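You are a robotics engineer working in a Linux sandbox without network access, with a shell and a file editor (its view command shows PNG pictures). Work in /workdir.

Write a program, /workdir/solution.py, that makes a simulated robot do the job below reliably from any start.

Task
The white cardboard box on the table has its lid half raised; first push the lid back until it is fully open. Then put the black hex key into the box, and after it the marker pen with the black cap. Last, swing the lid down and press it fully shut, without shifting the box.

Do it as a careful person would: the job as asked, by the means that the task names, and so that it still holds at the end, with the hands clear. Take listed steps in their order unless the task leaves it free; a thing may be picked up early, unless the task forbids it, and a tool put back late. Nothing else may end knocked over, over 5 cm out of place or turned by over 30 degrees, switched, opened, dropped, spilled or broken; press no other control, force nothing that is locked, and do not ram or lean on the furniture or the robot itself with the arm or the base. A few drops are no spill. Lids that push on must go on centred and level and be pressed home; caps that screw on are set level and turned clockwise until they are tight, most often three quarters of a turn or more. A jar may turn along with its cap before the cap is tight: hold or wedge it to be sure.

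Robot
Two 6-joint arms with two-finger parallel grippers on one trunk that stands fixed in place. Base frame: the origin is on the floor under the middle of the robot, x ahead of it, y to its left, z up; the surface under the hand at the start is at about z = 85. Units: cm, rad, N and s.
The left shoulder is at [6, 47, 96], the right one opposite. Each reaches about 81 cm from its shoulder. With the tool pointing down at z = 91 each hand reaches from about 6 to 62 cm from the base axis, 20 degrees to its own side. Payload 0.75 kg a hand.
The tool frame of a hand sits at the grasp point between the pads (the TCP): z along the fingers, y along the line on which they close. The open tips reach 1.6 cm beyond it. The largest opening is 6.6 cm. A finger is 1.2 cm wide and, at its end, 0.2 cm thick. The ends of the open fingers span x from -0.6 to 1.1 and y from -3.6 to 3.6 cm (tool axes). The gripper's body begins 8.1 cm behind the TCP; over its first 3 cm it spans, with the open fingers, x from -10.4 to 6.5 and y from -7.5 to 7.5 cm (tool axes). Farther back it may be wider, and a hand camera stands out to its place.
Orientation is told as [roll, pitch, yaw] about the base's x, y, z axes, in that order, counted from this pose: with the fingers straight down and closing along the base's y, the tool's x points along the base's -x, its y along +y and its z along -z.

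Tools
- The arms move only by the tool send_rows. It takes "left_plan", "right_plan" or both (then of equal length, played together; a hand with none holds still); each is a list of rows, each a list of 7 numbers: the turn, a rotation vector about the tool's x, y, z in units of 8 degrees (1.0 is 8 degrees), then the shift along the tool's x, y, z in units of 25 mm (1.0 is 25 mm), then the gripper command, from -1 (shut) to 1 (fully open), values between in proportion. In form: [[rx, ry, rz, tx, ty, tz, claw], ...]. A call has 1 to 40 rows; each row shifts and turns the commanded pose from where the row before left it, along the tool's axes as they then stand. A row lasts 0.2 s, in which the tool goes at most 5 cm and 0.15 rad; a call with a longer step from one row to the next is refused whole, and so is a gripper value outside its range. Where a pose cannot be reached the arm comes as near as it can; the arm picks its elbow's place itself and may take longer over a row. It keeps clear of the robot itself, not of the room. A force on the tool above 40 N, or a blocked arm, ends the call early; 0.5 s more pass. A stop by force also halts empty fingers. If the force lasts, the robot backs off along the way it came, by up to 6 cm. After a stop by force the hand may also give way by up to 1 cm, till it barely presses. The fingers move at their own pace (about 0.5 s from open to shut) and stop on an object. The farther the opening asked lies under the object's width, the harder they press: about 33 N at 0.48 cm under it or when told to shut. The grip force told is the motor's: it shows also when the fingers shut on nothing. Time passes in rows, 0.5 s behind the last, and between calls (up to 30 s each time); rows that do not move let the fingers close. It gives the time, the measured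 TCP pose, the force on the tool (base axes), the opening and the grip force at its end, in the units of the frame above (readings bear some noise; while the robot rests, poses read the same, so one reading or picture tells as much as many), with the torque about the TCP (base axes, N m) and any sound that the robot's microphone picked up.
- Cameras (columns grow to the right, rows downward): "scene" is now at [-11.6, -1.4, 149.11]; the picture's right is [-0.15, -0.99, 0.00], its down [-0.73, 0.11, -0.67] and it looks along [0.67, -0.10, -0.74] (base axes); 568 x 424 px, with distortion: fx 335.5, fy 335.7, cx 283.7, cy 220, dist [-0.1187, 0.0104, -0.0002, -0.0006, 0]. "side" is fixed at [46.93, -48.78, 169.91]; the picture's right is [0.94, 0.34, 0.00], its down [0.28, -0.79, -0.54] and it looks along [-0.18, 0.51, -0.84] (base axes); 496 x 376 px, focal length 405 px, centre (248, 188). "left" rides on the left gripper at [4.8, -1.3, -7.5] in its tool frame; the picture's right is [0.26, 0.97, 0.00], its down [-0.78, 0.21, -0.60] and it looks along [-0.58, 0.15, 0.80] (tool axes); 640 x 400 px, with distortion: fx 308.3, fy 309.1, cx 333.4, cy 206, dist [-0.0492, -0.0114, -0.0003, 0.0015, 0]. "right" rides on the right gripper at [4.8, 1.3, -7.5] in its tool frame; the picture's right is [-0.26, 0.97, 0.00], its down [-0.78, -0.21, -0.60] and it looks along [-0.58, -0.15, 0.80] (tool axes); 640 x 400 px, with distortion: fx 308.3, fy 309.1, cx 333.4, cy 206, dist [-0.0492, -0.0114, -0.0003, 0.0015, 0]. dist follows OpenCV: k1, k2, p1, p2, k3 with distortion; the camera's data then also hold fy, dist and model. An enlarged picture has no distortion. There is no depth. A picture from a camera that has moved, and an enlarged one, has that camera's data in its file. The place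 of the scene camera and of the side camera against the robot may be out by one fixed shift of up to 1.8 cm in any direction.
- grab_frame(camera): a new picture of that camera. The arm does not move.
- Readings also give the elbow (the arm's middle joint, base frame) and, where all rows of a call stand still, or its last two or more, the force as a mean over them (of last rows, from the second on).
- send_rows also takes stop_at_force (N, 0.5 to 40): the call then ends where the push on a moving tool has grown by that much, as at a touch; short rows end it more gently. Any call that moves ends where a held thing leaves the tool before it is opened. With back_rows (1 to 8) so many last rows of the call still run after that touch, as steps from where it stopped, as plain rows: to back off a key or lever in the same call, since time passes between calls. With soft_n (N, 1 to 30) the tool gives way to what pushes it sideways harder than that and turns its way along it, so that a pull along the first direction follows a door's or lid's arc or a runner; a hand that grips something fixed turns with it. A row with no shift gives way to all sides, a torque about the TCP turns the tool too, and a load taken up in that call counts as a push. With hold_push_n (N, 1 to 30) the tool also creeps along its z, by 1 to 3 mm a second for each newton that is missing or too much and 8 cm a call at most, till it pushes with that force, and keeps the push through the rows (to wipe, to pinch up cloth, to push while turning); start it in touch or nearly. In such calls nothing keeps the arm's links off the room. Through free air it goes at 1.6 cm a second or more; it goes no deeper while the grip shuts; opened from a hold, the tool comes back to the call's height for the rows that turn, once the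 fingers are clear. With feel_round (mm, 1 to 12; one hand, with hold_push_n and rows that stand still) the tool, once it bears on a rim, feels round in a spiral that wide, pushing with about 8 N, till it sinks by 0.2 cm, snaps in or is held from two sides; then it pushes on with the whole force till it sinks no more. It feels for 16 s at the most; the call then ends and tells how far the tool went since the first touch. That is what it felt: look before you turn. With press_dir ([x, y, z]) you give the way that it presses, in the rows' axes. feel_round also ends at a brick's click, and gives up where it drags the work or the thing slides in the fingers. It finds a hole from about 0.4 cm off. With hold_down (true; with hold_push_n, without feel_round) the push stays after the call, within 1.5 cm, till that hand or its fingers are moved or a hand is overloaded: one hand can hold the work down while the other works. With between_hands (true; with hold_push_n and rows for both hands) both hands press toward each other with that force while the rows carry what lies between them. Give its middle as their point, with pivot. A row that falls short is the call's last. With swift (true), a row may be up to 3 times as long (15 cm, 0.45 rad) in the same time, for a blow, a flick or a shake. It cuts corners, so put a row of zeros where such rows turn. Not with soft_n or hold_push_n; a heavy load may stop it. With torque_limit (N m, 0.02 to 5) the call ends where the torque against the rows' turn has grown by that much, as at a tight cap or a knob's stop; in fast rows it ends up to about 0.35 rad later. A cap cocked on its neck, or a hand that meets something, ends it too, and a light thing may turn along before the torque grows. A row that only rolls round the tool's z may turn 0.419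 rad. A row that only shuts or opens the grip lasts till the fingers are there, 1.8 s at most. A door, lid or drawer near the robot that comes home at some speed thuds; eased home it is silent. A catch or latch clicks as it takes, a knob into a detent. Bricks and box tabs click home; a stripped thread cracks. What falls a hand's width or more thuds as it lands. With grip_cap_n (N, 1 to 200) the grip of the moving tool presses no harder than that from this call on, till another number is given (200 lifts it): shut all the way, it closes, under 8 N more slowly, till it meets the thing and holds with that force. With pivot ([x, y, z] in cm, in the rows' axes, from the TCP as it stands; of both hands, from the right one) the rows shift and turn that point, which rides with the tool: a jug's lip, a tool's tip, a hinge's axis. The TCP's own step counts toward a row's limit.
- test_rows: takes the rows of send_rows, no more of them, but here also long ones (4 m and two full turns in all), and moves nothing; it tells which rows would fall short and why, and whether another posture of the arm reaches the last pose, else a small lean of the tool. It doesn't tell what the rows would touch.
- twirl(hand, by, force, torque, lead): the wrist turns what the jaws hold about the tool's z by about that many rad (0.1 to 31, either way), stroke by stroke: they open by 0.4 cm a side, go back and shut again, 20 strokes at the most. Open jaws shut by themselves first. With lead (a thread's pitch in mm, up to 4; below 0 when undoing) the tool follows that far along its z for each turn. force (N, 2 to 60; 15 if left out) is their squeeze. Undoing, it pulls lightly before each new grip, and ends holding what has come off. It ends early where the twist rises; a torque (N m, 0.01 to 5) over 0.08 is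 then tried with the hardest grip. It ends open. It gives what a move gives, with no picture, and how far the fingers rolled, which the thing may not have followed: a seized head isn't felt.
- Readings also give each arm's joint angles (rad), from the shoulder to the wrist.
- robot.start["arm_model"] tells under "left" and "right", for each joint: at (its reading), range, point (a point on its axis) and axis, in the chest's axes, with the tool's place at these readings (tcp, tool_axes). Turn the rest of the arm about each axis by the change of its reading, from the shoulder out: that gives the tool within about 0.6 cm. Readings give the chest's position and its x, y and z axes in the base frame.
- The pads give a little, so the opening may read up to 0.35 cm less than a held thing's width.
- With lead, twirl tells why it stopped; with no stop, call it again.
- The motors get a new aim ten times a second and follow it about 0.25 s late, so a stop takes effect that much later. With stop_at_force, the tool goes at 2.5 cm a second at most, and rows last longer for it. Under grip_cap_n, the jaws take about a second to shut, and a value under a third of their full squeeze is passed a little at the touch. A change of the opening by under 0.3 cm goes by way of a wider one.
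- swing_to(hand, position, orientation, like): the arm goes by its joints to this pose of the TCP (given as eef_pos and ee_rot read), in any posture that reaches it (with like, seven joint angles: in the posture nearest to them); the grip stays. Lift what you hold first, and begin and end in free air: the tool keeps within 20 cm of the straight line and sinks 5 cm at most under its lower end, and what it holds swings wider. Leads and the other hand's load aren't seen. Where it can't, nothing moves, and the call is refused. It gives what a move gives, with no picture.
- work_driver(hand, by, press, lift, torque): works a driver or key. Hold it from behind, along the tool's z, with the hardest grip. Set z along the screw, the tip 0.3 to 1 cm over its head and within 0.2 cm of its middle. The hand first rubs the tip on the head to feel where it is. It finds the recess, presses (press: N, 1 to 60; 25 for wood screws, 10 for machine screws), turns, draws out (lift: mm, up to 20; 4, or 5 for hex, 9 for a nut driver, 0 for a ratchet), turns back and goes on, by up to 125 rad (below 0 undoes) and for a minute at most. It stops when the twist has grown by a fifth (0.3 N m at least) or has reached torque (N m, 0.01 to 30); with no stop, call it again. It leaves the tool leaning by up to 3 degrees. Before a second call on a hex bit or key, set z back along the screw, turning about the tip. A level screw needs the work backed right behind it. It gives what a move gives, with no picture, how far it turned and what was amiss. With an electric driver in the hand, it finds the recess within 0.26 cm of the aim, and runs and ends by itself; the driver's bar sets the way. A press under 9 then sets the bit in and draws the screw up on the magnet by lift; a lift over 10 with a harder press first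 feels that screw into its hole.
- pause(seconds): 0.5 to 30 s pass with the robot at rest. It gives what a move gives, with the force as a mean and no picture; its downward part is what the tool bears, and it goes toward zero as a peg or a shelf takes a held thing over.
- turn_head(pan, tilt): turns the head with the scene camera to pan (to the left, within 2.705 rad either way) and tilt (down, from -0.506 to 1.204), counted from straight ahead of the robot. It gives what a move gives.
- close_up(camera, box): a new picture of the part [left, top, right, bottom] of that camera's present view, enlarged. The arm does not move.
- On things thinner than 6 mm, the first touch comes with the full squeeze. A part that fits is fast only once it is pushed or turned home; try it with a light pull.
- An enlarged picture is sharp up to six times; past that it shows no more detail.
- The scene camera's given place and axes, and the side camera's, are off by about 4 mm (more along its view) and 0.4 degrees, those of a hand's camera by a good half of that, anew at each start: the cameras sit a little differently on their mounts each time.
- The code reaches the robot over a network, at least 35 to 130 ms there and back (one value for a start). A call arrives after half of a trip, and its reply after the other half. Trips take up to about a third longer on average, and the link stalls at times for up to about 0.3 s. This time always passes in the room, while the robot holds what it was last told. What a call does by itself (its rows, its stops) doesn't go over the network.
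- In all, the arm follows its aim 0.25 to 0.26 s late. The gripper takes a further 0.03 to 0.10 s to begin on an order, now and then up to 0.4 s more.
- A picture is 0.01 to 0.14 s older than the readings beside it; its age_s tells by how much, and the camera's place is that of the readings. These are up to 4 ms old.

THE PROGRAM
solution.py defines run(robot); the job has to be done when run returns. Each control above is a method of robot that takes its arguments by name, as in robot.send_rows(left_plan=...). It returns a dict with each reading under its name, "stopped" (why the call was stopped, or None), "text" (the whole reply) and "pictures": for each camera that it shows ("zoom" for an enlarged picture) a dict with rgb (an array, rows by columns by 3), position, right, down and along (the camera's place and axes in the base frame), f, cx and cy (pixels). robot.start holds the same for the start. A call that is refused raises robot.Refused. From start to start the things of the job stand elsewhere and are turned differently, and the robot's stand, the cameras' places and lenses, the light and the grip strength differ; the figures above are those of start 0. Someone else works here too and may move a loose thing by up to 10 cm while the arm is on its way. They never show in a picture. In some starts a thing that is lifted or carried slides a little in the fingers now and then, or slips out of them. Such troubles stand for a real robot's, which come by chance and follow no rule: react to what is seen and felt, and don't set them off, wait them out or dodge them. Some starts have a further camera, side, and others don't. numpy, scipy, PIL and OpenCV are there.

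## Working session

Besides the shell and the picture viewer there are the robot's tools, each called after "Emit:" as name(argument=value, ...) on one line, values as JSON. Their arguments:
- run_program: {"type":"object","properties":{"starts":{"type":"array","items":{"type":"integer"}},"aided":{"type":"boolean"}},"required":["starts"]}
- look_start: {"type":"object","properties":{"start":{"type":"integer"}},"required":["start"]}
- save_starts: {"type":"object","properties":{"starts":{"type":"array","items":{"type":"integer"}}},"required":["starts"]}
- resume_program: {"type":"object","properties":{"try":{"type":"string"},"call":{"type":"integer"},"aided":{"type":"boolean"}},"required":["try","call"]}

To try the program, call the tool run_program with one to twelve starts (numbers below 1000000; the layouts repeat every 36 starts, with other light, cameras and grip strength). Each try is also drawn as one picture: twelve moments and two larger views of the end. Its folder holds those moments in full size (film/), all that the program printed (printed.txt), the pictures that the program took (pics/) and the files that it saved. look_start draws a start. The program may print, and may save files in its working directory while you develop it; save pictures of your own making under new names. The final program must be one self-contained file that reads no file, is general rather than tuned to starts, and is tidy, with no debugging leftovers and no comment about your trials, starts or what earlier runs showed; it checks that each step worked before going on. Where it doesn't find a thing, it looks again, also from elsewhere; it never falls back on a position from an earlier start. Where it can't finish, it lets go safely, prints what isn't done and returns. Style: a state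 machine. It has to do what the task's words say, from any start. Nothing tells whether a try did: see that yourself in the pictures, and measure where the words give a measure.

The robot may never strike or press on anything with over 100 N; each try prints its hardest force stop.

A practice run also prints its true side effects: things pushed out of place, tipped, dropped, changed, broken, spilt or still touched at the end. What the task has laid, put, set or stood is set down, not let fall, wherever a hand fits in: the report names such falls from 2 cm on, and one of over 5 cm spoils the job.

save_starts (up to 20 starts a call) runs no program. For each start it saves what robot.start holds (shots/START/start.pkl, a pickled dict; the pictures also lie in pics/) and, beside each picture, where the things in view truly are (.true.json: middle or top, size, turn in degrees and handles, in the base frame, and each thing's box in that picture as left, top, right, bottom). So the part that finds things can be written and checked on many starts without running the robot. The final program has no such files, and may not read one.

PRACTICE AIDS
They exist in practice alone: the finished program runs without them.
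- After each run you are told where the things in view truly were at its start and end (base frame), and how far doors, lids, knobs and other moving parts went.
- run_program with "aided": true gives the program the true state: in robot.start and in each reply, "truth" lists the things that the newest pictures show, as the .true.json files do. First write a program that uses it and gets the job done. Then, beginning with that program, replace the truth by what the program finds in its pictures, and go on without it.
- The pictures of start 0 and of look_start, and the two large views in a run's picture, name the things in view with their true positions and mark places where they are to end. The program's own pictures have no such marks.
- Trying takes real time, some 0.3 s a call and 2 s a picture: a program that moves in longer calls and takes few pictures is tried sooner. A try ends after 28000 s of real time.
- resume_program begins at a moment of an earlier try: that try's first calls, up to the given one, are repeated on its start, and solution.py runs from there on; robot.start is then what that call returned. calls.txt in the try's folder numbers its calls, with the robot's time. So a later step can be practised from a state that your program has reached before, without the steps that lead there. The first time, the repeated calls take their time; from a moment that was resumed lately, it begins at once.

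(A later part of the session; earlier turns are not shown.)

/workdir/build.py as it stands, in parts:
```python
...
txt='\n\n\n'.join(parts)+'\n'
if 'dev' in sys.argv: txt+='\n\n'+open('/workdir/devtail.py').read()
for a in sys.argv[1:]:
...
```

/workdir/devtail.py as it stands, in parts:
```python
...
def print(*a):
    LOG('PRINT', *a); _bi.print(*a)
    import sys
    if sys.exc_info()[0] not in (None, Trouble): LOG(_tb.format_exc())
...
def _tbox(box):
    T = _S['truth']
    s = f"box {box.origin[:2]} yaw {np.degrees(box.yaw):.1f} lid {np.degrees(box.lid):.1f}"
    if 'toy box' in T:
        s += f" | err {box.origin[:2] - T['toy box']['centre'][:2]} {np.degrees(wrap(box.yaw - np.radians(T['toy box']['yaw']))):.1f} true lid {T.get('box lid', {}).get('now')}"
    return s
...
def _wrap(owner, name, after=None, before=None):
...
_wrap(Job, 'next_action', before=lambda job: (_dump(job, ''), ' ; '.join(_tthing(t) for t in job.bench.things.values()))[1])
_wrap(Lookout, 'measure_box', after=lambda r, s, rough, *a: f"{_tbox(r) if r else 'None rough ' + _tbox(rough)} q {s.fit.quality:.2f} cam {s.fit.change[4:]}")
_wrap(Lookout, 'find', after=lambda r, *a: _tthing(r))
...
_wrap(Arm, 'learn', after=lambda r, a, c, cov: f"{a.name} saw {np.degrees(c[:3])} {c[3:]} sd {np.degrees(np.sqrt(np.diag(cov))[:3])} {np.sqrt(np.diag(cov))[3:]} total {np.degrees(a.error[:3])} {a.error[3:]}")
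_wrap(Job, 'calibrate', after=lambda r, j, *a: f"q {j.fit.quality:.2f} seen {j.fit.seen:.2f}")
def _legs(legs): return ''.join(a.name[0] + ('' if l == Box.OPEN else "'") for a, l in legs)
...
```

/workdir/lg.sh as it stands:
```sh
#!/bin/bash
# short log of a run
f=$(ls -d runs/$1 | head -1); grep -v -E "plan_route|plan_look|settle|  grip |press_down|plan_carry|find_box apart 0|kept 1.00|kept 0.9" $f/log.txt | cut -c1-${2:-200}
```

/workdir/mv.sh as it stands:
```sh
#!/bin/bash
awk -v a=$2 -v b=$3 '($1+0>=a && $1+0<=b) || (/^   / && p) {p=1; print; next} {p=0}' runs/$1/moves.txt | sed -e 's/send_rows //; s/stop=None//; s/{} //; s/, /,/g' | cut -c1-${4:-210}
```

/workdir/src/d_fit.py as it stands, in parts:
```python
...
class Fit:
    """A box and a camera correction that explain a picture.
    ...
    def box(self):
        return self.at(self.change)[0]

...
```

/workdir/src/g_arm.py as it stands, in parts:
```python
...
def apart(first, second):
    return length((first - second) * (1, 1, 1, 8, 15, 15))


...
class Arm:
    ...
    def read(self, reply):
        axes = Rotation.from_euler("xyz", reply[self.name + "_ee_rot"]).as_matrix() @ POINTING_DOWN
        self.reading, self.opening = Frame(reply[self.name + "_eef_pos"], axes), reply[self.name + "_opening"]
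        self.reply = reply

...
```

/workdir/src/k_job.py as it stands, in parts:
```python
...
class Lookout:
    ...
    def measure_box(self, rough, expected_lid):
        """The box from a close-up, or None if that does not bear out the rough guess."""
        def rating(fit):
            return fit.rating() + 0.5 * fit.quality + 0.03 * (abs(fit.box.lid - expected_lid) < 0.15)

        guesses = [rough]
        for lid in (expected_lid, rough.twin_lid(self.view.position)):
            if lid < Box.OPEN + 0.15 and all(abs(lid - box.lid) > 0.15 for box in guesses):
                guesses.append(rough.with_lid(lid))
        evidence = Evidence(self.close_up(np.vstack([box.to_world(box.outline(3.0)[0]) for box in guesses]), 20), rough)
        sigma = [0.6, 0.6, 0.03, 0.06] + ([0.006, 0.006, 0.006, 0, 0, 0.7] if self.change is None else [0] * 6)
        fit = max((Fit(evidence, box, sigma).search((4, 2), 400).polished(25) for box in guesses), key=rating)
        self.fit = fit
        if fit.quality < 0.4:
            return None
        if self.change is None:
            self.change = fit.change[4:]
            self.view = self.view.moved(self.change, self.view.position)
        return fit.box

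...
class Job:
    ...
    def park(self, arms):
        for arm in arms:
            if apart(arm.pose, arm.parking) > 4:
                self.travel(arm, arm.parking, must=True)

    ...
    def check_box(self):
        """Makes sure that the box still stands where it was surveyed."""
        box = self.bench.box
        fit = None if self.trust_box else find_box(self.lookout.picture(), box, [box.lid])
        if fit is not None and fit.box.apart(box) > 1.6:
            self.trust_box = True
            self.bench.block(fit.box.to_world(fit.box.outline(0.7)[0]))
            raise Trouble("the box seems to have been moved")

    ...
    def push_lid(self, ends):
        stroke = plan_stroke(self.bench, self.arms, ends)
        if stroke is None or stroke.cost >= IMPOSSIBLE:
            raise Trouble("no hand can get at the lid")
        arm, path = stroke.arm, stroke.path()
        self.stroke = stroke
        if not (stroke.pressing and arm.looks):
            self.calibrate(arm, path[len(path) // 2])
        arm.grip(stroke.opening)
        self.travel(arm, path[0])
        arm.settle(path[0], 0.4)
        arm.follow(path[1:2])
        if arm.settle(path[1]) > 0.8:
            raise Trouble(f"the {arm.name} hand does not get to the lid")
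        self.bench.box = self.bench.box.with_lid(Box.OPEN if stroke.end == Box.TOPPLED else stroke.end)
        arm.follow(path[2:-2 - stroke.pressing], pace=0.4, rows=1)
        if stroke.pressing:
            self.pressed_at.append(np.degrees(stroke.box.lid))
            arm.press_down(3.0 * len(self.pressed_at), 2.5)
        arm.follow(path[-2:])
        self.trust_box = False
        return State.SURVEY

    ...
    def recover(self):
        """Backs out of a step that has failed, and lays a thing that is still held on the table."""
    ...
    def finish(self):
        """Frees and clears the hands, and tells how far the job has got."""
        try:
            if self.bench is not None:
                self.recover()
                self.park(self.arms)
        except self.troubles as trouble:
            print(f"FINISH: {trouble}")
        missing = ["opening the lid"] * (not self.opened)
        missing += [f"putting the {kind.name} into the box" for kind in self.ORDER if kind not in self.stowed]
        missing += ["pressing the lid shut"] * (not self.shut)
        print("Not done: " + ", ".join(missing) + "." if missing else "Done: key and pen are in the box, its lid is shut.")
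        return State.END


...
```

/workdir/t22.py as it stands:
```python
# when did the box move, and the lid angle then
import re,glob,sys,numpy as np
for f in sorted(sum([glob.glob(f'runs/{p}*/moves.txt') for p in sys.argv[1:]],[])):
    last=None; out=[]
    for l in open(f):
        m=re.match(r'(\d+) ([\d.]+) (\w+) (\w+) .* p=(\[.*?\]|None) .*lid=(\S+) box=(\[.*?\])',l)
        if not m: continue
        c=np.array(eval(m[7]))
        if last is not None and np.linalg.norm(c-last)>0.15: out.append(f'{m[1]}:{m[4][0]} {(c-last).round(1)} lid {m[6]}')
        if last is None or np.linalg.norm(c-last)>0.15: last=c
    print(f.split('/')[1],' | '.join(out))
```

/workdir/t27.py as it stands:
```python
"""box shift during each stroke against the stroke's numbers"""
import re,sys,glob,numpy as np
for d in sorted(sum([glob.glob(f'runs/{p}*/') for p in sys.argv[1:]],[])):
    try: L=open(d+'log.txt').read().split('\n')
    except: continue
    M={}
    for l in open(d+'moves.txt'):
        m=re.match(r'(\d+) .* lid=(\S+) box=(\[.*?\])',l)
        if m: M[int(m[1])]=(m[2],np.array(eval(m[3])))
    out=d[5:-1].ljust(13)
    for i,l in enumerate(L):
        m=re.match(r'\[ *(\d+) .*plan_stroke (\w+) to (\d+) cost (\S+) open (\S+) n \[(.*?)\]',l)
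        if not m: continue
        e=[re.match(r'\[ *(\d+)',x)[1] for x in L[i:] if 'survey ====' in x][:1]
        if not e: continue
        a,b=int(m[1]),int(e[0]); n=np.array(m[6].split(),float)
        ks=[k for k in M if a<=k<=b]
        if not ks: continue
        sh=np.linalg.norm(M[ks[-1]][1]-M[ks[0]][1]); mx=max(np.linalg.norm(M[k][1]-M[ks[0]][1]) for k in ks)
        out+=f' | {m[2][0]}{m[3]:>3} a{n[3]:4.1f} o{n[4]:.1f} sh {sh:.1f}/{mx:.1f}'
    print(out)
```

```bash
cd /workdir; for d in runs/037_start{98,100,101,102,103,104,105,106,107}; do echo "$d: $(grep -E '=====' $d/log.txt | awk '{print $(NF-3)}' | cut -c1-3 | grep -v sur | tr '\n' ' ') cpu $(grep -E '=====' $d/log.txt | tail -1 | awk '{print $NF}')"; grep -E "TEXT|PRINT [A-Z]+:" $d/log.txt | cut -c1-170; done; python t27.py 037; python t18.py 037 | cut -c1-170 | head -60
```

```text
runs/037_start98: sta ope fet set fet set fet set clo clo clo fin rec  cpu 249
runs/037_start100: sta ope fet set fet set fet set clo clo fin rec  cpu 233
runs/037_start101: sta fet set ope fet set fet set fet set clo clo fin rec  cpu 260
[639   813s] TEXT heard: thud
runs/037_start102: sta ope fet set fet set fet set clo clo fin rec  cpu 259
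[585   781s] TEXT heard: thud
runs/037_start103: sta ope fet set fet set clo clo fin rec  cpu 305
runs/037_start104: sta ope fet set fet set clo clo fin rec  cpu 413
[498   843s] TEXT heard: thud
runs/037_start105: sta ope fet set fet set fet set fet set clo clo fin rec  cpu 495
runs/037_start106: sta ope fet set fet set clo clo clo fin rec  cpu 317
runs/037_start107: sta ope fet set fet rec fet set fet set clo clo fin rec  cpu 273
[290   365s] PRINT FETCH: the marker pen is no longer under the hand
037_start100  | r135 a-8.1 o8.3 sh 0.0/0.0 | l 65 a-8.6 o7.5 sh 0.0/0.0 | l  0 a-0.0 o9.2 sh 0.1/0.1
037_start101  | l135 a 5.9 o8.2 sh 0.0/0.0 | l 65 a 7.3 o7.5 sh 0.0/0.0 | l  0 a 0.0 o9.3 sh 0.0/0.1
037_start102  | l135 a-5.6 o8.4 sh 0.0/0.0 | l 65 a-8.4 o8.6 sh 0.0/0.0 | l  0 a-0.0 o9.2 sh 0.1/0.1
037_start103  | r135 a-6.8 o7.7 sh 0.0/0.0 | r 65 a-6.3 o8.6 sh 0.1/0.1 | r  0 a-1.3 o9.2 sh 0.1/0.1
037_start104  | l135 a-5.4 o8.8 sh 0.0/0.0 | l 65 a-8.4 o8.9 sh 0.0/0.0 | l  0 a-0.0 o9.2 sh 0.1/0.1
037_start105  | l135 a-6.5 o8.4 sh 0.0/0.0 | l 65 a-1.9 o8.4 sh 0.0/0.0 | l  0 a-1.0 o9.2 sh 0.1/0.3
037_start106  | l135 a-6.5 o8.4 sh 0.0/0.0 | l 65 a-7.2 o8.4 sh 0.0/0.0 | l  0 a-0.0 o9.2 sh 0.3/0.3 | l  0 a-0.1 o9.2 sh 0.0/0.1
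037_start107  | l135 a-2.5 o8.4 sh 0.0/0.0 | l 65 a 2.4 o8.5 sh 0.0/0.0 | l  0 a-0.0 o9.2 sh 0.1/0.1
037_start98   | l135 a-7.8 o8.4 sh 0.0/0.0 | l 65 a 7.6 o8.3 sh 0.0/0.0 | l  0 a-0.0 o9.2 sh 0.1/0.1 | l  0 a-0.0 o9.2 sh 0.1/0.1
037_start99  
037_start100 key r 146 53s g 34 o 0.45 0.45 0.45 first [-0.7  1.9  2.3] last [-0.4  1.5  3. ] maxstep 0.2 
037_start100 pen r 259 36s g 33 o 1.55 1.54 1.54 first [-0.2 -0.3  0.7] last [-0.4 -0.   0.9] maxstep 0.1 
037_start100 pen l 383 45s g 33 o 1.55 1.55 1.55 first [-1.1 -0.1  1.7] last [-1.2 -0.1  1.5] maxstep 0.1 
037_start101 key r 55 42s g 24 o 0.46 0.46 0.46 first [-0.8  1.5  1.6] last [-0.9  1.5  1.5] maxstep 0.1 
037_start101 key l 248 49s g 24 o 0.46 0.46 0.46 first [-0.4  1.5  1.7] last [-0.4  1.5  1.7] maxstep 0.1 
037_start101 pen r 352 27s g 23 o 1.56 1.56 1.56 first [ 0.1 -0.1  0.7] last [ 0.1 -0.2  0.7] maxstep 0.1 
037_start101 pen l 439 52s g 24 o 1.56 1.56 1.56 first [-0.4 -0.1  1.2] last [-0.4 -0.1  1.2] maxstep 0.1 
037_start102 key l 156 51s g 27 o 0.48 0.42 0.45 first [-0.  -1.3  1.4] last [-0.4 -1.2  1. ] maxstep 0.5 
037_start102 pen r 287 54s g 27 o 1.57 1.57 1.57 first [0.7 0.2 0.7] last [1.2 0.  0.8] maxstep 0.2 
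037_start102 pen l 406 41s g 27 o 1.54 1.54 1.54 first [-0.5 -0.1  0.8] last [-0.6 -0.2  0.9] maxstep 0.1 
037_start103 key r 152 45s g 33 o 0.44 0.44 0.44 first [ 0.5 -1.8  2. ] last [ 0.6 -1.5  2. ] maxstep 0.1 
037_start103 pen r 270 105s g 34 o 1.52 1.52 1.52 first [ 1.7 -0.1  1.3] last [1.5 0.1 1.8] maxstep 0.2 
037_start104 key r 178 110s g 28 o 0.46 0.46 0.49 first [0.9 1.4 1.6] last [0.6 1.4 1.9] maxstep 0.1 
037_start104 pen r 323 62s g 28 o 1.57 1.57 1.57 first [1.7 0.1 1.5] last [1.4 0.1 1.6] maxstep 0.1 
037_start105 key r 154 33s g 33 o 0.43 0.41 0.41 first [0.9 1.3 0.4] last [0.9 1.4 0.6] maxstep 0.1 
037_start105 key l 259 131s g 33 o 0.49 0.46 0.46 first [2.4 1.4 2.3] last [2.6 1.4 2.1] maxstep 0.2 
037_start105 pen r 405 64s g 33 o 1.54 1.54 1.54 first [0.2 0.1 0.9] last [0.2 0.2 0.8] maxstep 0.1 
037_start105 pen l 518 48s g 32 o 1.54 1.54 1.54 first [-0.6 -0.   1.2] last [-0.7 -0.   1.2] maxstep 0.1 
037_start106 key r 162 41s g 24 o 0.51 0.51 0.51 first [-1.3 -1.   2.1] last [-1.  -0.7  1.9] maxstep 0.2 
037_start106 pen r 282 64s g 24 o 1.6 1.56 1.56 first [-1.7  0.1  2.3] last [-1.6  0.7  1.8] maxstep 0.2 
037_start107 key l 154 79s g 31 o 0.42 0.42 0.42 first [ 1.  -1.4  0.8] last [ 0.2 -1.5  0.9] maxstep 0.3 
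037_start107 pen r 327 39s g 31 o 1.55 1.55 1.56 first [-1.1  0.1  0.8] last [ 0.5 -0.6  0.6] maxstep 0.3 
037_start107 pen l 444 63s g 32 o 1.56 1.56 1.56 first [-0.5  0.1  1.1] last [-1.2 -0.7  1.4] maxstep 0.3 
037_start98 key l 142 39s g 28 o 0.46 0.4 0.4 first [-1.2  1.   1.2] last [-0.9  0.9  2.1] maxstep 0.7 
037_start98 pen r 251 52s g 28 o 1.55 1.55 1.55 first [0.2 0.4 0.8] last [-0.6  0.   1. ] maxstep 0.3 
037_start98 pen l 370 45s g 28 o 1.55 1.55 1.55 first [-1.1 -0.5  0.5] last [-0.5 -0.5  0.8] maxstep 0.2 
```

```bash
cd /workdir; bash mv.sh 036_start93 84 92 230; python t22.py 036_start93 | head
```

```text
84 103.8 right rows=1 p=[32.88,9.16,102.34] r=[-0.743,0.534,2.852] F=[-2.8,-14.8,-1.1] o=0.0 g=25.4  lid=150.0 box=[45.7,4.9,89.3] key=[40.7,-21.0,85.2] pen=[47.5,-31.0,85.9]
85 104.6 right rows=1 p=[32.76,9.37,102.04] r=[-0.731,0.549,2.847] F=[-5.9,-20.7,-4.9] o=0.0 g=25.2  lid=150.0 box=[45.7,4.9,89.3] key=[40.7,-21.0,85.2] pen=[47.5,-31.0,85.9]
86 105.3 right rows=1 p=[32.61,9.59,101.91] r=[-0.723,0.571,2.852] F=[-5.3,-20.7,-4.4] o=0.0 g=25.8  lid=150.0 box=[45.7,4.9,89.3] key=[40.7,-21.0,85.2] pen=[47.5,-31.0,85.9]
87 106.0 right rows=1 p=[32.4,9.79,101.94] r=[-0.726,0.59,2.843] F=[-3.5,-15.0,-2.0] o=0.0 g=25.8  lid=150.0 box=[45.7,4.9,89.3] key=[40.7,-21.0,85.2] pen=[47.5,-31.0,85.9]
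88 107.0 right rows=2 p=[32.6,9.69,101.86] r=[-0.721,0.592,2.847] F=[0.7,9.9,2.8] o=0.0 g=26.1  lid=150.0 box=[45.7,5.3,89.3] key=[40.7,-21.0,85.2] pen=[47.5,-31.0,85.9]
89 108.1 right rows=3 p=[33.23,9.01,101.67] r=[-0.7,0.583,2.859] F=[6.0,22.0,0.1] o=0.0 g=25.9  lid=150.0 box=[45.6,11.0,89.3] key=[40.7,-21.0,85.2] pen=[47.5,-31.0,85.9]
90 109.5 right rows=4 p=[32.75,8.37,103.82] r=[-0.727,0.586,2.845] F=[7.8,20.6,1.2] o=0.0 g=25.8  lid=150.0 box=[45.6,11.0,89.3] key=[40.7,-21.0,85.2] pen=[47.5,-31.0,85.9]
91 110.5 right rows=2 p=[31.86,7.81,104.34] r=[-0.728,0.583,2.836] F=[7.8,20.4,0.5] o=0.0 g=26.0  lid=150.0 box=[45.6,11.0,89.3] key=[40.7,-21.0,85.2] pen=[47.5,-31.0,85.9]
92 111.5 right rows=2 p=[31.39,7.4,105.02] r=[-0.733,0.59,2.84] F=[8.1,20.7,0.8] o=0.0 g=25.6  lid=150.0 box=[45.6,11.0,89.3] key=[40.7,-21.0,85.2] pen=[47.5,-31.0,85.9]
036_start93 88:r [0.  0.4 0. ] lid 150.0 | 89:r [-0.1  5.7  0. ] lid 150.0 | 684:l [ 0.3 -0.2  0.1] lid -0.0 | 685:l [-0.4  0.3 -0.1] lid -0.0
```

```bash
cd /workdir; python t22.py 037_ | cut -c1-400; bash mv.sh 037_start101 632 650 200; grep -n -E "close_lid|measure_box|plan_stroke" runs/037_start{101,98,106}/log.txt | tail -40 | cut -c1-190
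```

```text
037_start100 200:r [-0.1  0.1  0.2] lid 150.0 | 201:r [-0.1 -0.1 -0.2] lid 150.0
037_start101 
037_start102 
037_start103 
037_start104 
037_start105 712:l [ 0.2 -0.2  0. ] lid -0.0 | 713:l [-0.2  0.2  0. ] lid -0.0
037_start106 519:l [-0.2  0.2  0. ] lid -0.0
037_start107 505:l [-0.2  0.3  0. ] lid 150.0
037_start98 626:l [-0.2  0.   0. ] lid -0.0
037_start99 
632 805.1 left rows=1 p=[48.41,20.66,97.81] r=[-0.017,-0.203,-0.148] F=[4.2,-2.6,5.7] o=0.0 g=16.7  lid=5.2 box=[47.7,17.6,89.3] key=[48.9,17.9,85.6] pen=[47.2,15.7,86.2]
633 805.9 left rows=1 p=[48.41,20.67,97.77] r=[-0.019,-0.203,-0.149] F=[-8.9,5.1,-0.3] o=0.0 g=16.8  lid=5.2 box=[47.7,17.6,89.3] key=[48.9,17.9,85.6] pen=[47.2,15.7,86.2]
634 806.9 left rows=1 p=[48.49,20.73,97.57] r=[-0.019,-0.204,-0.147] F=[1.7,-2.5,6.1] o=0.0 g=16.4  lid=5.2 box=[47.7,17.6,89.3] key=[48.9,17.9,85.6] pen=[47.2,15.7,86.2]
635 807.8 left rows=2 p=[48.45,20.82,96.97] r=[-0.021,-0.204,-0.145] F=[2.2,-2.1,6.5] o=0.0 g=16.1  lid=5.2 box=[47.7,17.6,89.3] key=[48.9,17.9,85.6] pen=[47.2,15.7,86.2]
636 808.6 left rows=1 p=[48.39,20.9,96.42] r=[-0.009,-0.183,-0.141] F=[-15.4,10.6,-4.4] o=0.0 g=16.6  lid=5.2 box=[47.7,17.6,89.3] key=[48.9,17.9,85.6] pen=[47.2,15.7,86.2]
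637 809.5 left rows=1 p=[48.47,21.0,96.36] r=[-0.005,-0.185,-0.131] F=[-8.7,5.3,0.7] o=0.0 g=16.6  lid=5.2 box=[47.7,17.6,89.3] key=[48.9,17.9,85.6] pen=[47.2,15.7,86.2]
638 810.2 left rows=1 p=[48.56,20.96,96.16] r=[-0.002,-0.182,-0.129] F=[-14.9,11.2,-3.1] o=0.0 g=16.2  lid=3.9 box=[47.7,17.6,89.3] key=[48.9,17.9,85.6] pen=[47.2,15.7,86.2]
639 813.2 left rows=12 {'hold_push_n': 3.0} p=[48.77,20.84,95.48] r=[-0.004,-0.189,-0.129] F=[-3.8,3.5,6.9] o=0.0 g=16.5  lid=-0.0 box=[47.8,17.6,89.3] key=[48.9,17.9,85.6] pen=[47.3,15.7,86.2]
      heard: thud
640 814.2 left rows=2 p=[48.49,21.06,95.6] r=[0.005,-0.171,-0.129] F=[-13.9,9.9,-3.3] o=0.0 g=16.8  lid=-0.0 box=[47.7,17.6,89.3] key=[48.8,17.9,85.6] pen=[47.2,15.7,86.2]
641 815.3 left rows=3 p=[48.5,20.87,97.07] r=[0.01,-0.166,-0.127] F=[-14.2,10.3,-5.2] o=0.0 g=16.9  lid=-0.0 box=[47.7,17.6,89.3] key=[48.8,17.9,85.6] pen=[47.2,15.7,86.2]
642 816.3 left rows=2 p=[48.46,20.89,97.32] r=[0.012,-0.161,-0.128] F=[-11.3,8.0,-5.8] o=0.0 g=16.5  lid=-0.0 box=[47.7,17.6,89.3] key=[48.8,17.9,85.6] pen=[47.2,15.7,86.2]
643 817.5 left rows=3 p=[48.31,20.94,97.86] r=[0.015,-0.148,-0.127] F=[-4.7,1.9,-7.3] o=0.0 g=16.6  lid=-0.0 box=[47.7,17.6,89.3] key=[48.8,17.9,85.6] pen=[47.2,15.7,86.2]
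644 818.9 left rows=4 p=[48.09,20.99,99.02] r=[0.016,-0.159,-0.127] F=[2.2,0.4,-8.7] o=0.0 g=16.7  lid=-0.0 box=[47.7,17.6,89.3] key=[48.8,17.9,85.6] pen=[47.2,15.7,86.2]
645 820.0 left rows=3 p=[47.94,20.96,100.56] r=[0.005,-0.167,-0.126] F=[0.6,-0.6,-8.7] o=0.0 g=15.9  lid=-0.0 box=[47.7,17.6,89.3] key=[48.8,17.9,85.6] pen=[47.2,15.7,86.2]
646 820.8 left rows=1 p=[47.97,21.05,100.89] r=[0.011,-0.173,-0.125] F=[2.9,-0.5,-8.4] o=0.0 g=16.4  lid=-0.0 box=[47.7,17.6,89.3] key=[48.8,17.9,85.6] pen=[47.2,15.7,86.2]
647 822.7 left rows=5 p=[43.82,26.15,105.85] r=[0.002,-0.157,-0.125] F=[15.7,-10.2,3.3] o=0.0 g=15.9  lid=-0.0 box=[47.7,17.6,89.3] key=[48.8,17.9,85.6] pen=[47.2,15.7,86.2]
648 824.3 left rows=5 p=[39.39,31.68,109.54] r=[0.006,-0.1,-0.122] F=[13.1,-7.3,5.4] o=0.0 g=16.3  lid=-0.0 box=[47.7,17.6,89.3] key=[48.8,17.9,85.6] pen=[47.2,15.7,86.2]
649 825.9 left rows=5 p=[35.16,36.97,113.68] r=[-0.002,-0.07,-0.124] F=[12.4,-5.0,6.2] o=0.0 g=16.5  lid=-0.0 box=[47.7,17.6,89.3] key=[48.8,17.9,85.6] pen=[47.2,15.7,86.2]
650 827.0 left rows=3 p=[31.17,43.04,116.1] r=[-0.002,-0.038,0.04] F=[11.3,-1.9,7.8] o=0.0 g=16.2  lid=-0.0 box=[47.7,17.6,89.3] key=[48.8,17.9,85.6] pen=[47.2,15.7,86.2]
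runs/037_start101/log.txt:92:[115   168s]   plan_stroke left to 135 cost 0.28 open 0.0 n [-1.86  0.13 -0.47  5.9   8.24  0.02  0.33  0.33  0.24] (1.7s)
runs/037_start101/log.txt:119:[202   279s]   measure_box box [47.21 18.05] yaw 166.2 lid 150.3 | err [-0.49  0.45] 0.2 true lid 150.0 q 0.76 cam [ 0. -0.  0.  0.  0.  0.] (0.6s)
runs/037_start101/log.txt:199:[326   434s]   measure_box box [47.22 18.05] yaw 166.3 lid 150.3 | err [-0.48  0.45] 0.3 true lid 150.0 q 0.77 cam [ 0. -0.  0.  0.  0.  0.] (0.7s)
runs/037_start101/log.txt:245:[398   533s]   measure_box box [47.25 18.09] yaw 166.3 lid 150.6 | err [-0.45  0.49] 0.3 true lid 150.0 q 0.77 cam [ 0. -0.  0.  0.  0.  0.] (0.8s)
runs/037_start101/log.txt:320:[518   680s]   measure_box box [47.22 18.05] yaw 166.2 lid 150.3 | err [-0.48  0.45] 0.2 true lid 150.0 q 0.77 cam [ 0. -0.  0.  0.  0.  0.] (0.6s)
runs/037_start101/log.txt:322:[518   680s] close_lid ========== cpu 237
runs/037_start101/log.txt:323:[518   680s]   plan_stroke left to 65 cost 0.52 open 0.0 n [-2.33  0.96  0.4   7.34  7.52  0.07 -0.03 -0.26  1.24] (1.9s)
runs/037_start101/log.txt:341:[617   784s]   measure_box box [47.25 18.09] yaw 166.3 lid 6.4 | err [-0.45  0.49] 0.3 true lid 5.2 q 0.87 cam [ 0.  0. -0. -0. -0. -0.] (0.9s)
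runs/037_start101/log.txt:343:[617   784s] close_lid ========== cpu 252
runs/037_start101/log.txt:344:[617   784s]   plan_stroke left to 0 cost 0.27 open 0.0 n [-0.19  0.2  -0.05  0.01  9.26  0.02 -0.03  0.04  0.  ] (1.0s)
runs/037_start101/log.txt:358:[653   828s]   measure_box box [47.26 18.1 ] yaw 166.3 lid 1.1 | err [-0.44  0.5 ] 0.3 true lid -0.0 q 0.83 cam [-0.  0.  0. -0.  0. -0.] (0.9s)
runs/037_start98/log.txt:4:[  7     6s]   measure_box box [41.2 19.8] yaw 330.8 lid 75.2 | err [0.  0.6] 0.8 true lid 74.9 q 0.86 cam [-0.   -0.01  0.   -0.    0.    0.02] (0.5s)
runs/037_start98/log.txt:14:[  9     6s]   plan_stroke left to 135 cost 0.27 open 0.0 n [ 0.95  0.2   0.32 -7.82  8.37  0.05 -0.02 -0.41  0.3 ] (1.4s)
runs/037_start98/log.txt:43:[ 96   114s]   measure_box box [41.21 19.78] yaw 330.5 lid 151.4 | err [0.01 0.58] 0.5 true lid 150.0 q 0.80 cam [ 0. -0.  0.  0.  0.  0.] (1.2s)
runs/037_start98/log.txt:116:[207   266s]   measure_box box [41.22 19.8 ] yaw 330.4 lid 151.8 | err [0.02 0.6 ] 0.4 true lid 150.0 q 0.80 cam [ 0. -0.  0.  0.  0.  0.] (1.2s)
runs/037_start98/log.txt:187:[327   416s]   measure_box box [41.22 19.8 ] yaw 330.3 lid 151.9 | err [0.02 0.6 ] 0.3 true lid 150.0 q 0.80 cam [ 0. -0.  0.  0.  0.  0.] (0.9s)
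runs/037_start98/log.txt:260:[440   568s]   measure_box box [41.22 19.8 ] yaw 330.4 lid 151.8 | err [0.02 0.6 ] 0.4 true lid 150.0 q 0.81 cam [ 0. -0.  0.  0.  0.  0.] (1.1s)
runs/037_start98/log.txt:262:[440   568s] close_lid ========== cpu 203
runs/037_start98/log.txt:263:[440   568s]   plan_stroke left to 65 cost 0.52 open 0.0 n [-2.03 -0.12 -1.04  7.56  8.29  0.06 -0.05  0.05  0.51] (2.0s)
runs/037_start98/log.txt:285:[541   681s]   measure_box box [41.21 19.81] yaw 330.7 lid 67.2 | err [0.01 0.61] 0.7 true lid 67.0 q 0.89 cam [ 0. -0.  0.  0.  0.  0.] (0.6s)
runs/037_start98/log.txt:287:[541   681s] close_lid ========== cpu 228
runs/037_start98/log.txt:288:[541   681s]   plan_stroke left to 0 cost 0.24 open 0.0 n [-0.47  0.09 -0.17 -0.01  9.2  -0.07 -0.06  0.08  0.  ] (1.8s)
runs/037_start98/log.txt:301:[601   749s]   measure_box box [41.21 19.89] yaw 330.5 lid -0.8 | err [0.11 0.69] 0.5 true lid -0.0 q 0.71 cam [-0.  0. -0. -0. -0. -0.] (0.5s)
runs/037_start98/log.txt:303:[601   749s] close_lid ========== cpu 239
runs/037_start98/log.txt:304:[601   749s]   plan_stroke left to 0 cost 0.23 open 0.0 n [-0.55  0.04 -0.1  -0.01  9.2   0.01 -0.01  0.01  0.  ] (1.1s)
runs/037_start98/log.txt:318:[639   797s]   measure_box box [41.09 19.91] yaw 330.4 lid -0.8 | err [0.09 0.61] 0.4 true lid -0.0 q 0.71 cam [-0.  0. -0. -0. -0. -0.] (0.5s)
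runs/037_start106/log.txt:4:[ 10    11s]   measure_box box [49.76  7.04] yaw 12.2 lid 74.8 | err [0.16 1.34] 0.2 true lid 74.9 q 0.88 cam [-0.   -0.    0.    0.    0.   -0.74] (0.5s)
runs/037_start106/log.txt:46:[ 12    11s]   plan_stroke left to 135 cost 0.53 open 0.0 n [-1.37  1.01  0.18 -6.54  8.41  0.19 -0.28  0.01  0.37] (1.9s)
runs/037_start106/log.txt:76:[110   153s]   measure_box box [49.76  6.99] yaw 11.9 lid 149.3 | err [0.16 1.29] -0.1 true lid 150.0 q 0.85 cam [-0. -0.  0. -0.  0.  0.] (0.8s)
runs/037_start106/log.txt:163:[235   338s]   measure_box box [49.75  6.99] yaw 11.9 lid 149.3 | err [0.15 1.29] -0.1 true lid 150.0 q 0.86 cam [-0. -0.  0. -0.  0.  0.] (0.6s)
runs/037_start106/log.txt:255:[375   540s]   measure_box box [49.75  6.99] yaw 11.9 lid 149.3 | err [0.15 1.29] -0.1 true lid 150.0 q 0.87 cam [-0. -0.  0. -0.  0.  0.] (0.7s)
runs/037_start106/log.txt:257:[375   540s] close_lid ========== cpu 278
runs/037_start106/log.txt:258:[375   540s]   plan_stroke left to 65 cost 0.57 open 0.0 n [-1.33  0.26 -0.77 -7.15  8.39 -0.05 -0.13  0.    0.24] (1.9s)
runs/037_start106/log.txt:276:[457   630s]   measure_box box [49.77  7.02] yaw 12.2 lid 66.9 | err [0.17 1.32] 0.2 true lid 67.0 q 0.89 cam [-0.  0.  0.  0.  0. -0.] (0.6s)
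runs/037_start106/log.txt:278:[457   630s] close_lid ========== cpu 295
runs/037_start106/log.txt:279:[457   630s]   plan_stroke left to 0 cost 0.55 open 0.0 n [-3.31  0.52 -0.3  -0.03  9.21  0.18 -0.11 -0.11  0.  ] (1.7s)
runs/037_start106/log.txt:293:[534   716s]   measure_box box [49.65  7.06] yaw 11.3 lid 0.8 | err [0.25 1.16] -0.7 true lid -0.0 q 0.64 cam [-0.  0.  0. -0.  0. -0.] (0.8s)
runs/037_start106/log.txt:295:[534   716s] close_lid ========== cpu 307
runs/037_start106/log.txt:296:[534   716s]   plan_stroke left to 0 cost 0.53 open 0.0 n [ 0.01  0.44 -0.39 -0.05  9.2  -0.02 -0.02 -0.01  0.  ] (0.9s)
runs/037_start106/log.txt:310:[574   768s]   measure_box box [49.62  7.07] yaw 11.3 lid 0.9 | err [0.22 1.17] -0.7 true lid -0.0 q 0.64 cam [-0.  0.  0. -0.  0. -0.] (1.0s)
```

```bash
cd /workdir; bash mv.sh 037_start107 496 510 200; bash lg.sh 037_start107 190 | awk '{n=substr($0,2,3)+0} n>=395 && n<=530'; echo; bash mv.sh 037_start100 195 204 200; bash lg.sh 037_start100 190 | awk '{n=substr($0,2,3)+0} n>=95 && n<=225'
```

```text
496 621.9 left rows=2 p=[30.93,23.94,95.61] r=[0.13,0.023,1.988] F=[0.8,-0.5,7.5] o=1.56 g=30.8  lid=150.0 box=[31.5,25.4,89.3] key=[32.9,25.0,85.6] pen=[31.0,25.3,93.9]
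497 622.9 left rows=2 p=[30.95,23.95,94.82] r=[0.129,0.023,1.99] F=[0.3,-1.3,6.9] o=1.56 g=30.9  lid=150.0 box=[31.5,25.4,89.3] key=[32.9,25.0,85.6] pen=[31.0,25.3,93.1]
498 624.0 left rows=2 p=[30.97,23.93,93.82] r=[0.127,0.023,1.991] F=[1.8,-1.2,6.5] o=1.56 g=30.8  lid=150.0 box=[31.5,25.4,89.3] key=[32.9,25.0,85.6] pen=[31.0,25.3,92.1]
499 624.9 left rows=2 p=[30.95,23.97,93.14] r=[0.126,0.03,1.997] F=[1.1,-2.5,7.4] o=1.56 g=30.8  lid=150.0 box=[31.5,25.4,89.3] key=[32.9,25.0,85.6] pen=[31.0,25.3,91.4]
500 625.9 left rows=2 p=[30.97,23.93,92.23] r=[0.131,0.021,1.997] F=[2.3,-1.7,7.1] o=1.56 g=31.2  lid=150.0 box=[31.5,25.4,89.3] key=[32.9,25.0,85.6] pen=[31.0,25.2,90.5]
501 626.9 left rows=2 p=[30.91,23.92,91.44] r=[0.131,0.021,1.997] F=[2.4,-0.9,6.2] o=1.56 g=30.9  lid=150.0 box=[31.5,25.4,89.3] key=[32.9,25.0,85.6] pen=[30.9,25.2,89.7]
502 627.9 left rows=2 p=[30.96,23.96,90.54] r=[0.125,0.024,2.006] F=[2.2,-1.1,5.7] o=1.56 g=31.1  lid=150.0 box=[31.5,25.4,89.3] key=[32.9,25.0,85.6] pen=[31.0,25.2,88.8]
503 628.8 left rows=2 p=[30.99,23.91,89.59] r=[0.126,0.022,2.0] F=[2.0,-0.9,9.0] o=1.56 g=31.5  lid=150.0 box=[31.5,25.4,89.3] key=[32.9,25.0,85.6] pen=[31.0,25.2,87.9]
504 629.8 left rows=2 p=[30.94,23.8,88.92] r=[0.122,0.024,2.0] F=[2.0,-0.7,9.1] o=1.56 g=30.7  lid=150.0 box=[31.4,25.5,89.3] key=[32.9,25.1,85.6] pen=[30.9,25.1,87.3]
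505 631.0 left rows=3 p=[30.86,23.91,88.09] r=[0.124,0.017,2.007] F=[3.1,-3.1,16.9] o=1.56 g=30.8  lid=150.0 box=[31.3,25.7,89.3] key=[32.7,25.3,85.8] pen=[30.8,25.2,86.6]
506 632.5 left rows=4 p=[30.85,24.01,87.57] r=[0.133,0.011,2.006] F=[1.4,-1.2,6.8] o=2.46 g=0.0  lid=150.0 box=[31.3,25.7,89.3] key=[32.8,25.3,85.6] pen=[30.5,25.0,86.7]
507 633.5 left rows=2 p=[30.64,24.27,87.6] r=[0.136,-0.005,2.014] F=[-1.6,1.4,-4.9] o=2.46 g=0.0  lid=150.0 box=[31.3,25.7,89.3] key=[32.8,25.3,85.6] pen=[30.5,25.0,86.7]
508 634.9 left rows=4 p=[30.63,24.19,88.9] r=[0.136,-0.005,2.004] F=[0.4,1.2,-10.5] o=2.46 g=0.1  lid=150.0 box=[31.3,25.7,89.3] key=[32.8,25.3,85.6] pen=[30.5,25.0,86.7]
509 636.0 left rows=3 p=[30.87,23.97,90.48] r=[0.126,0.019,2.004] F=[0.1,1.8,-9.6] o=2.46 g=0.0  lid=150.0 box=[31.3,25.7,89.3] key=[32.8,25.3,85.6] pen=[30.5,25.0,86.7]
510 637.0 left rows=2 p=[30.87,23.95,91.27] r=[0.126,0.017,2.002] F=[0.0,-0.2,-10.5] o=2.46 g=0.1  lid=150.0 box=[31.3,25.7,89.3] key=[32.8,25.3,85.6] pen=[30.5,25.0,86.7]
[402   502s]   learn left saw [-0.14  0.42 -0.06] [ 0.41  0.18 -0.33] sd [0.29 0.28 0.13] [0.13 0.13 0.05] total [ 4.19 -2.6  -0.22] [0.12 1.48 0.  ] (0.0s)
[402   502s]   calibrate q 0.67 seen 0.82 (9.6s)
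[421   533s]   look_for marker pen [36.32  2.59] yaw 256 side 1 sc 0.99 | err [0.22 1.09] -2 z 85.9 (0.1s)
[435   554s]   find_again marker pen [36.23  2.08] yaw 256 side 1 sc 0.90 | err [0.13 0.58] -2 z 85.9 (0.0s)
[435   554s]   line_up [ 0.03 -0.01  0.    0.  ] (0.1s)
[441   563s]   height left 0.19 (0.0s)
[445   568s]   watch_load marks 5312 (0.0s)
[449   572s] set_down ========== cpu 205
[451   577s]   kept 0.76 0.58
[454   580s]   kept 0.76 0.42
[457   582s]   kept 0.76 0.54
[460   585s]   kept 0.76 0.59
[463   588s]   kept 0.76 0.57
[466   591s]   kept 0.76 0.46
[469   594s]   kept 0.76 0.38
[472   597s]   kept 0.73 0.39
[475   600s]   kept 0.82 0.38
[478   603s]   kept 0.83 0.36
[481   606s]   kept 0.88 0.41
[484   609s]   kept 0.77 0.32
[487   612s]   kept 0.85 0.40
[528   656s]   look_for marker pen [30.05 26.1 ] yaw 113 side 1 sc 0.91 | err [-0.45  1.1 ] 1 z 86.7 (0.2s)
[528   656s] PRINT The marker pen lies in the box.
[528   656s] survey ========== cpu 237

195 273.9 right rows=3 p=[43.36,5.25,91.45] r=[0.07,-0.496,0.906] F=[-17.6,-23.6,-3.6] o=0.45 g=33.4  lid=150.0 box=[45.3,8.8,89.3] key=[43.0,7.6,89.1] pen=[34.2,-37.0,85.9]
196 275.1 right rows=2 p=[43.38,5.16,90.78] r=[0.065,-0.479,0.908] F=[-16.6,-23.9,-3.4] o=0.45 g=33.0  lid=150.0 box=[45.3,8.8,89.3] key=[43.0,7.5,88.4] pen=[34.2,-37.0,85.9]
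197 276.1 right rows=2 p=[43.35,5.2,89.71] r=[0.063,-0.452,0.909] F=[-18.3,-24.0,-4.3] o=0.45 g=32.8  lid=150.0 box=[45.3,8.8,89.3] key=[43.0,7.5,87.3] pen=[34.2,-37.0,85.9]
198 277.1 right rows=2 p=[43.4,5.3,89.07] r=[0.068,-0.44,0.908] F=[-17.9,-23.7,-2.3] o=0.45 g=33.8  lid=150.0 box=[45.3,8.8,89.3] key=[43.0,7.6,86.6] pen=[34.2,-37.0,85.9]
199 278.8 right rows=4 p=[43.46,5.27,88.96] r=[0.066,-0.431,0.904] F=[-16.7,-22.5,-1.0] o=1.25 g=0.1  lid=150.0 box=[45.3,8.8,89.3] key=[42.9,7.4,85.6] pen=[34.2,-37.0,85.9]
200 279.8 right rows=2 p=[43.4,5.25,88.61] r=[0.07,-0.431,0.901] F=[16.0,22.1,3.2] o=1.25 g=0.2  lid=150.0 box=[45.2,8.9,89.5] key=[42.9,7.5,85.8] pen=[34.2,-37.0,85.9]
201 281.2 right rows=4 p=[43.32,4.94,89.42] r=[0.061,-0.457,0.904] F=[15.4,19.3,-3.2] o=1.25 g=0.1  lid=150.0 box=[45.1,8.8,89.3] key=[42.7,7.4,85.6] pen=[34.2,-37.0,85.9]
202 282.7 right rows=4 p=[43.39,5.16,91.67] r=[0.064,-0.501,0.908] F=[19.2,24.0,-0.4] o=1.25 g=0.0  lid=150.0 box=[45.1,8.8,89.3] key=[42.7,7.4,85.6] pen=[34.2,-37.0,85.9]
203 283.7 right rows=2 p=[43.33,5.24,92.46] r=[0.074,-0.522,0.902] F=[17.4,23.7,0.8] o=1.25 g=0.0  lid=150.0 box=[45.1,8.8,89.3] key=[42.7,7.4,85.6] pen=[34.2,-37.0,85.9]
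204 284.8 right rows=2 p=[43.44,5.05,93.37] r=[0.066,-0.543,0.896] F=[19.1,23.1,0.8] o=1.25 g=0.1  lid=150.0 box=[45.1,8.8,89.3] key=[42.7,7.4,85.6] pen=[34.2,-37.0,85.9]
[101   147s]   measure_box box [45.16 10.76] yaw 55.6 lid 150.1 | err [-0.14  1.96] 0.6 true lid 150.0 q 0.79 cam [ 0. -0.  0.  0.  0.  0.] (0.8s)
[102   147s]   find marker pen [ 34.04 -34.54] yaw 55 side 1 sc 0.96 | err [-0.16  2.46] 0 z 85.9 (0.7s)
[103   147s]   find hex key [ 44.53 -14.99] yaw 316 side 1 sc 1.00 | err [-0.4   2.43] -0 z 85.2 (1.1s)
[103   147s] next_action marker pen [ 34.04 -34.54] yaw 55 side 1 sc 0.96 | err [-0.16  2.46] 0 z 85.9 ; hex key [ 44.53 -14.99] yaw 316 side 1 sc 1.00 | err [-0.4   2.43] -0 z 85.2
[103   147s]   plan hex key lid 150 r cost 2.66 grip [ 0.43 -0.63  0.03  0.6 ] spot [43.71  8.47] (4.1s)
[103   147s] fetch ========== cpu 60
[111   168s]   learn right saw [-0.23 -0.23 -0.17] [-0.08  0.02 -0.4 ] sd [0.2  0.22 0.15] [0.1  0.1  0.08] total [-1.41 -2.02  1.38] [-0.12  2.13  0.  ] (0.0s)
[111   168s]   calibrate q 0.82 seen 0.94 (2.2s)
[125   189s]   look_for hex key [ 44.53 -14.99] yaw 316 side 1 sc 1.00 | err [-0.39  2.43] 0 z 85.2 (0.2s)
[137   209s]   find_again hex key [ 44.12 -14.9 ] yaw 316 side 1 sc 0.96 | err [-0.8   2.52] -0 z 85.2 (0.0s)
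[137   209s]   line_up [-0.15 -0.15  0.   -0.  ] (0.1s)
[143   219s]   height right -0.02 (0.0s)
[147   224s]   watch_load marks 3274 (0.0s)
[151   229s] set_down ========== cpu 83
```

```bash
cd /workdir; for d in runs/0{26,27,28,29,30,31,32,33,34,35,36,37}_start*; do [ -f $d/log.txt ] && grep -B1 "seems to have been moved" $d/log.txt | grep find_box | while read l; do n=$(echo "$l" | sed 's/^\[ *\([0-9]*\).*/\1/'); echo "$d $l :: $(head -1 $d/moves.txt | grep -o 'box=[^]]*]') -> $(grep "^$n " $d/moves.txt | grep -o 'box=[^]]*]')"; done; done 2>/dev/null; cat runs/03[467]_*/log.txt | grep find_box | awk '{for(i=1;i<=NF;i++) if($i=="apart") print $(i+1),$(i+3),$(i+5)}' > /tmp/fb.txt; python - <<'E'
import numpy as np
d=np.loadtxt('/tmp/fb.txt'); print(len(d)); ok=d[d[:,0]<=1.6]
print('apart',np.percentile(ok[:,0],[50,90,99,100]),'q',np.percentile(ok[:,1],[0,1,5,25,50]),'seen',np.percentile(ok[:,2],[0,1,5,25,50]))
print(d[d[:,0]>1.6])
E
```

```text
runs/034_start8 [184   291s]   find_box apart 4.0 q 0.30 seen 0.51 (1.1s) :: box=[51.3, 6.4, 89.3] -> box=[51.3, 6.4, 89.3]
runs/036_start8 [348   469s]   find_box apart 5.8 q 0.39 seen 0.51 (1.5s) :: box=[51.3, 6.4, 89.3] -> box=[51.3, 6.4, 89.3]
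2398
apart [0.1 0.4 0.6 1. ] q [0.39 0.53 0.64 0.73 0.76] seen [0.27   0.4394 0.59   0.88   0.98  ]
[[4.   0.3  0.51]
 [5.8  0.39 0.51]
 [7.8  0.75 1.  ]]
```

```bash
cd /workdir; python - <<'E'
def sub(p,*pairs):
    s=open(p).read()
    for a,b in pairs:
        assert s.count(a)==1,(p,a,s.count(a))
        s=s.replace(a,b)
    open(p,'w').write(s)
sub('src/k_job.py',
("        self.fit = fit\n        if fit.quality < 0.4:","        if fit.quality < 0.4:"),
("            self.fit = fit\n",""),
("        self.stroke = stroke\n",""),
("if fit is not None and fit.box.apart(box) > 1.6:","if fit is not None and fit.quality > 0.45 and fit.box.apart(box) > 1.6:"),
('''        try:
            if self.bench is not None:
                self.recover()
                self.park(self.arms)
        except self.troubles as trouble:
            print(f"FINISH: {trouble}")
''','''        for _ in range(3 * (self.bench is not None)):
            try:
                self.recover()
                self.park(self.arms)
                break
            except self.troubles as trouble:
                print(f"FINISH: {trouble}")
'''),
)
sub('devtail.py',
("_wrap(Lookout, 'measure_box', after=lambda r, s, rough, *a: f\"{_tbox(r) if r else 'None rough ' + _tbox(rough)} q {s.fit.quality:.2f} cam {s.fit.change[4:]}\")",
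 "_FITS = []\n_pol = Fit.polished\ndef _polished(f, *a):\n    r = _pol(f, *a); _FITS.append(r); return r\nFit.polished = _polished\ndef _q():\n    s = ' '.join(f'q {f.quality:.2f} seen {f.seen:.2f}' for f in _FITS); _FITS.clear(); return s\n_wrap(Lookout, 'measure_box', after=lambda r, s, rough, *a: f\"{_tbox(r) if r else 'None rough ' + _tbox(rough)} {_q()}\")"),
("f\"q {j.fit.quality:.2f} seen {j.fit.seen:.2f}\"","_q()"))
E
awk 'length>120 {print FILENAME":"FNR": "length": "$0}' src/*.py; python -m pyflakes --version; python -m pycodestyle --version
```

```text
src/a_head.py:107: 123:         return np.concatenate([cost(part) for part in np.array_split(flat, 1 + len(flat) // 250)]).reshape(pool.shape[:-1])
src/b_view.py:61: 124:         (left, top), (right, bottom) = np.maximum([pixels.min(axis=0) - margin, pixels.max(axis=0) + margin], 0).astype(int)
src/d_fit.py:168: 127:             self.change = self.change + np.linalg.solve(normal, slopes.T @ (weight * miss) / 4 - self.change / self.sigma ** 2)
src/e_things.py:75: 121:         stripes = cv2.morphologyEx(cv2.erode(most, np.ones((3, 1))), cv2.MORPH_CLOSE, np.ones((1, 13 * self.PER_CM + 1)))
src/g_arm.py:48: 121:     wrist = [(0, y, -9.8, 1.6) for y in (-5.6, 5.6)] + [(-1.0, 0, -11.8, 2.8), (-0.5, 0, -15.5, 3.6), (0, 0, -19.5, 3.8)]
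src/h_plan.py:147: 122:         slant = np.max([np.abs(self._touch(along + a, out + b, off) - back) / abs(a + b) for a, b in misses], axis=(0, 2))
src/k_job.py:51: 122:             rough = least < 0.93 and find_thing(kind, self.view, tried, bench, np.array([bench.front + 24, -14]), 50, 0.5)
src/k_job.py:244: 123:         cost = np.inf if later is None else later.cost + 3 * box.under_open_lid(self.bench.things[self.kind].points).mean()
src/k_job.py:332: 122:         thing, self.last_seen[kind] = self.look_for(arm, kind, expected.frame.position, 12, 0.72), expected.frame.position
src/k_job.py:356: 121:         return carry.pick + np.r_[across * (across @ (now.position - before.position)), wrap(seen.yaw - thing.yaw), 0, 0]
src/k_job.py:452: 123:         print("Not done: " + ", ".join(missing) + "." if missing else "Done: key and pen are in the box, its lid is shut.")
python3.13: No module named pyflakes
python3.13: No module named pycodestyle
```

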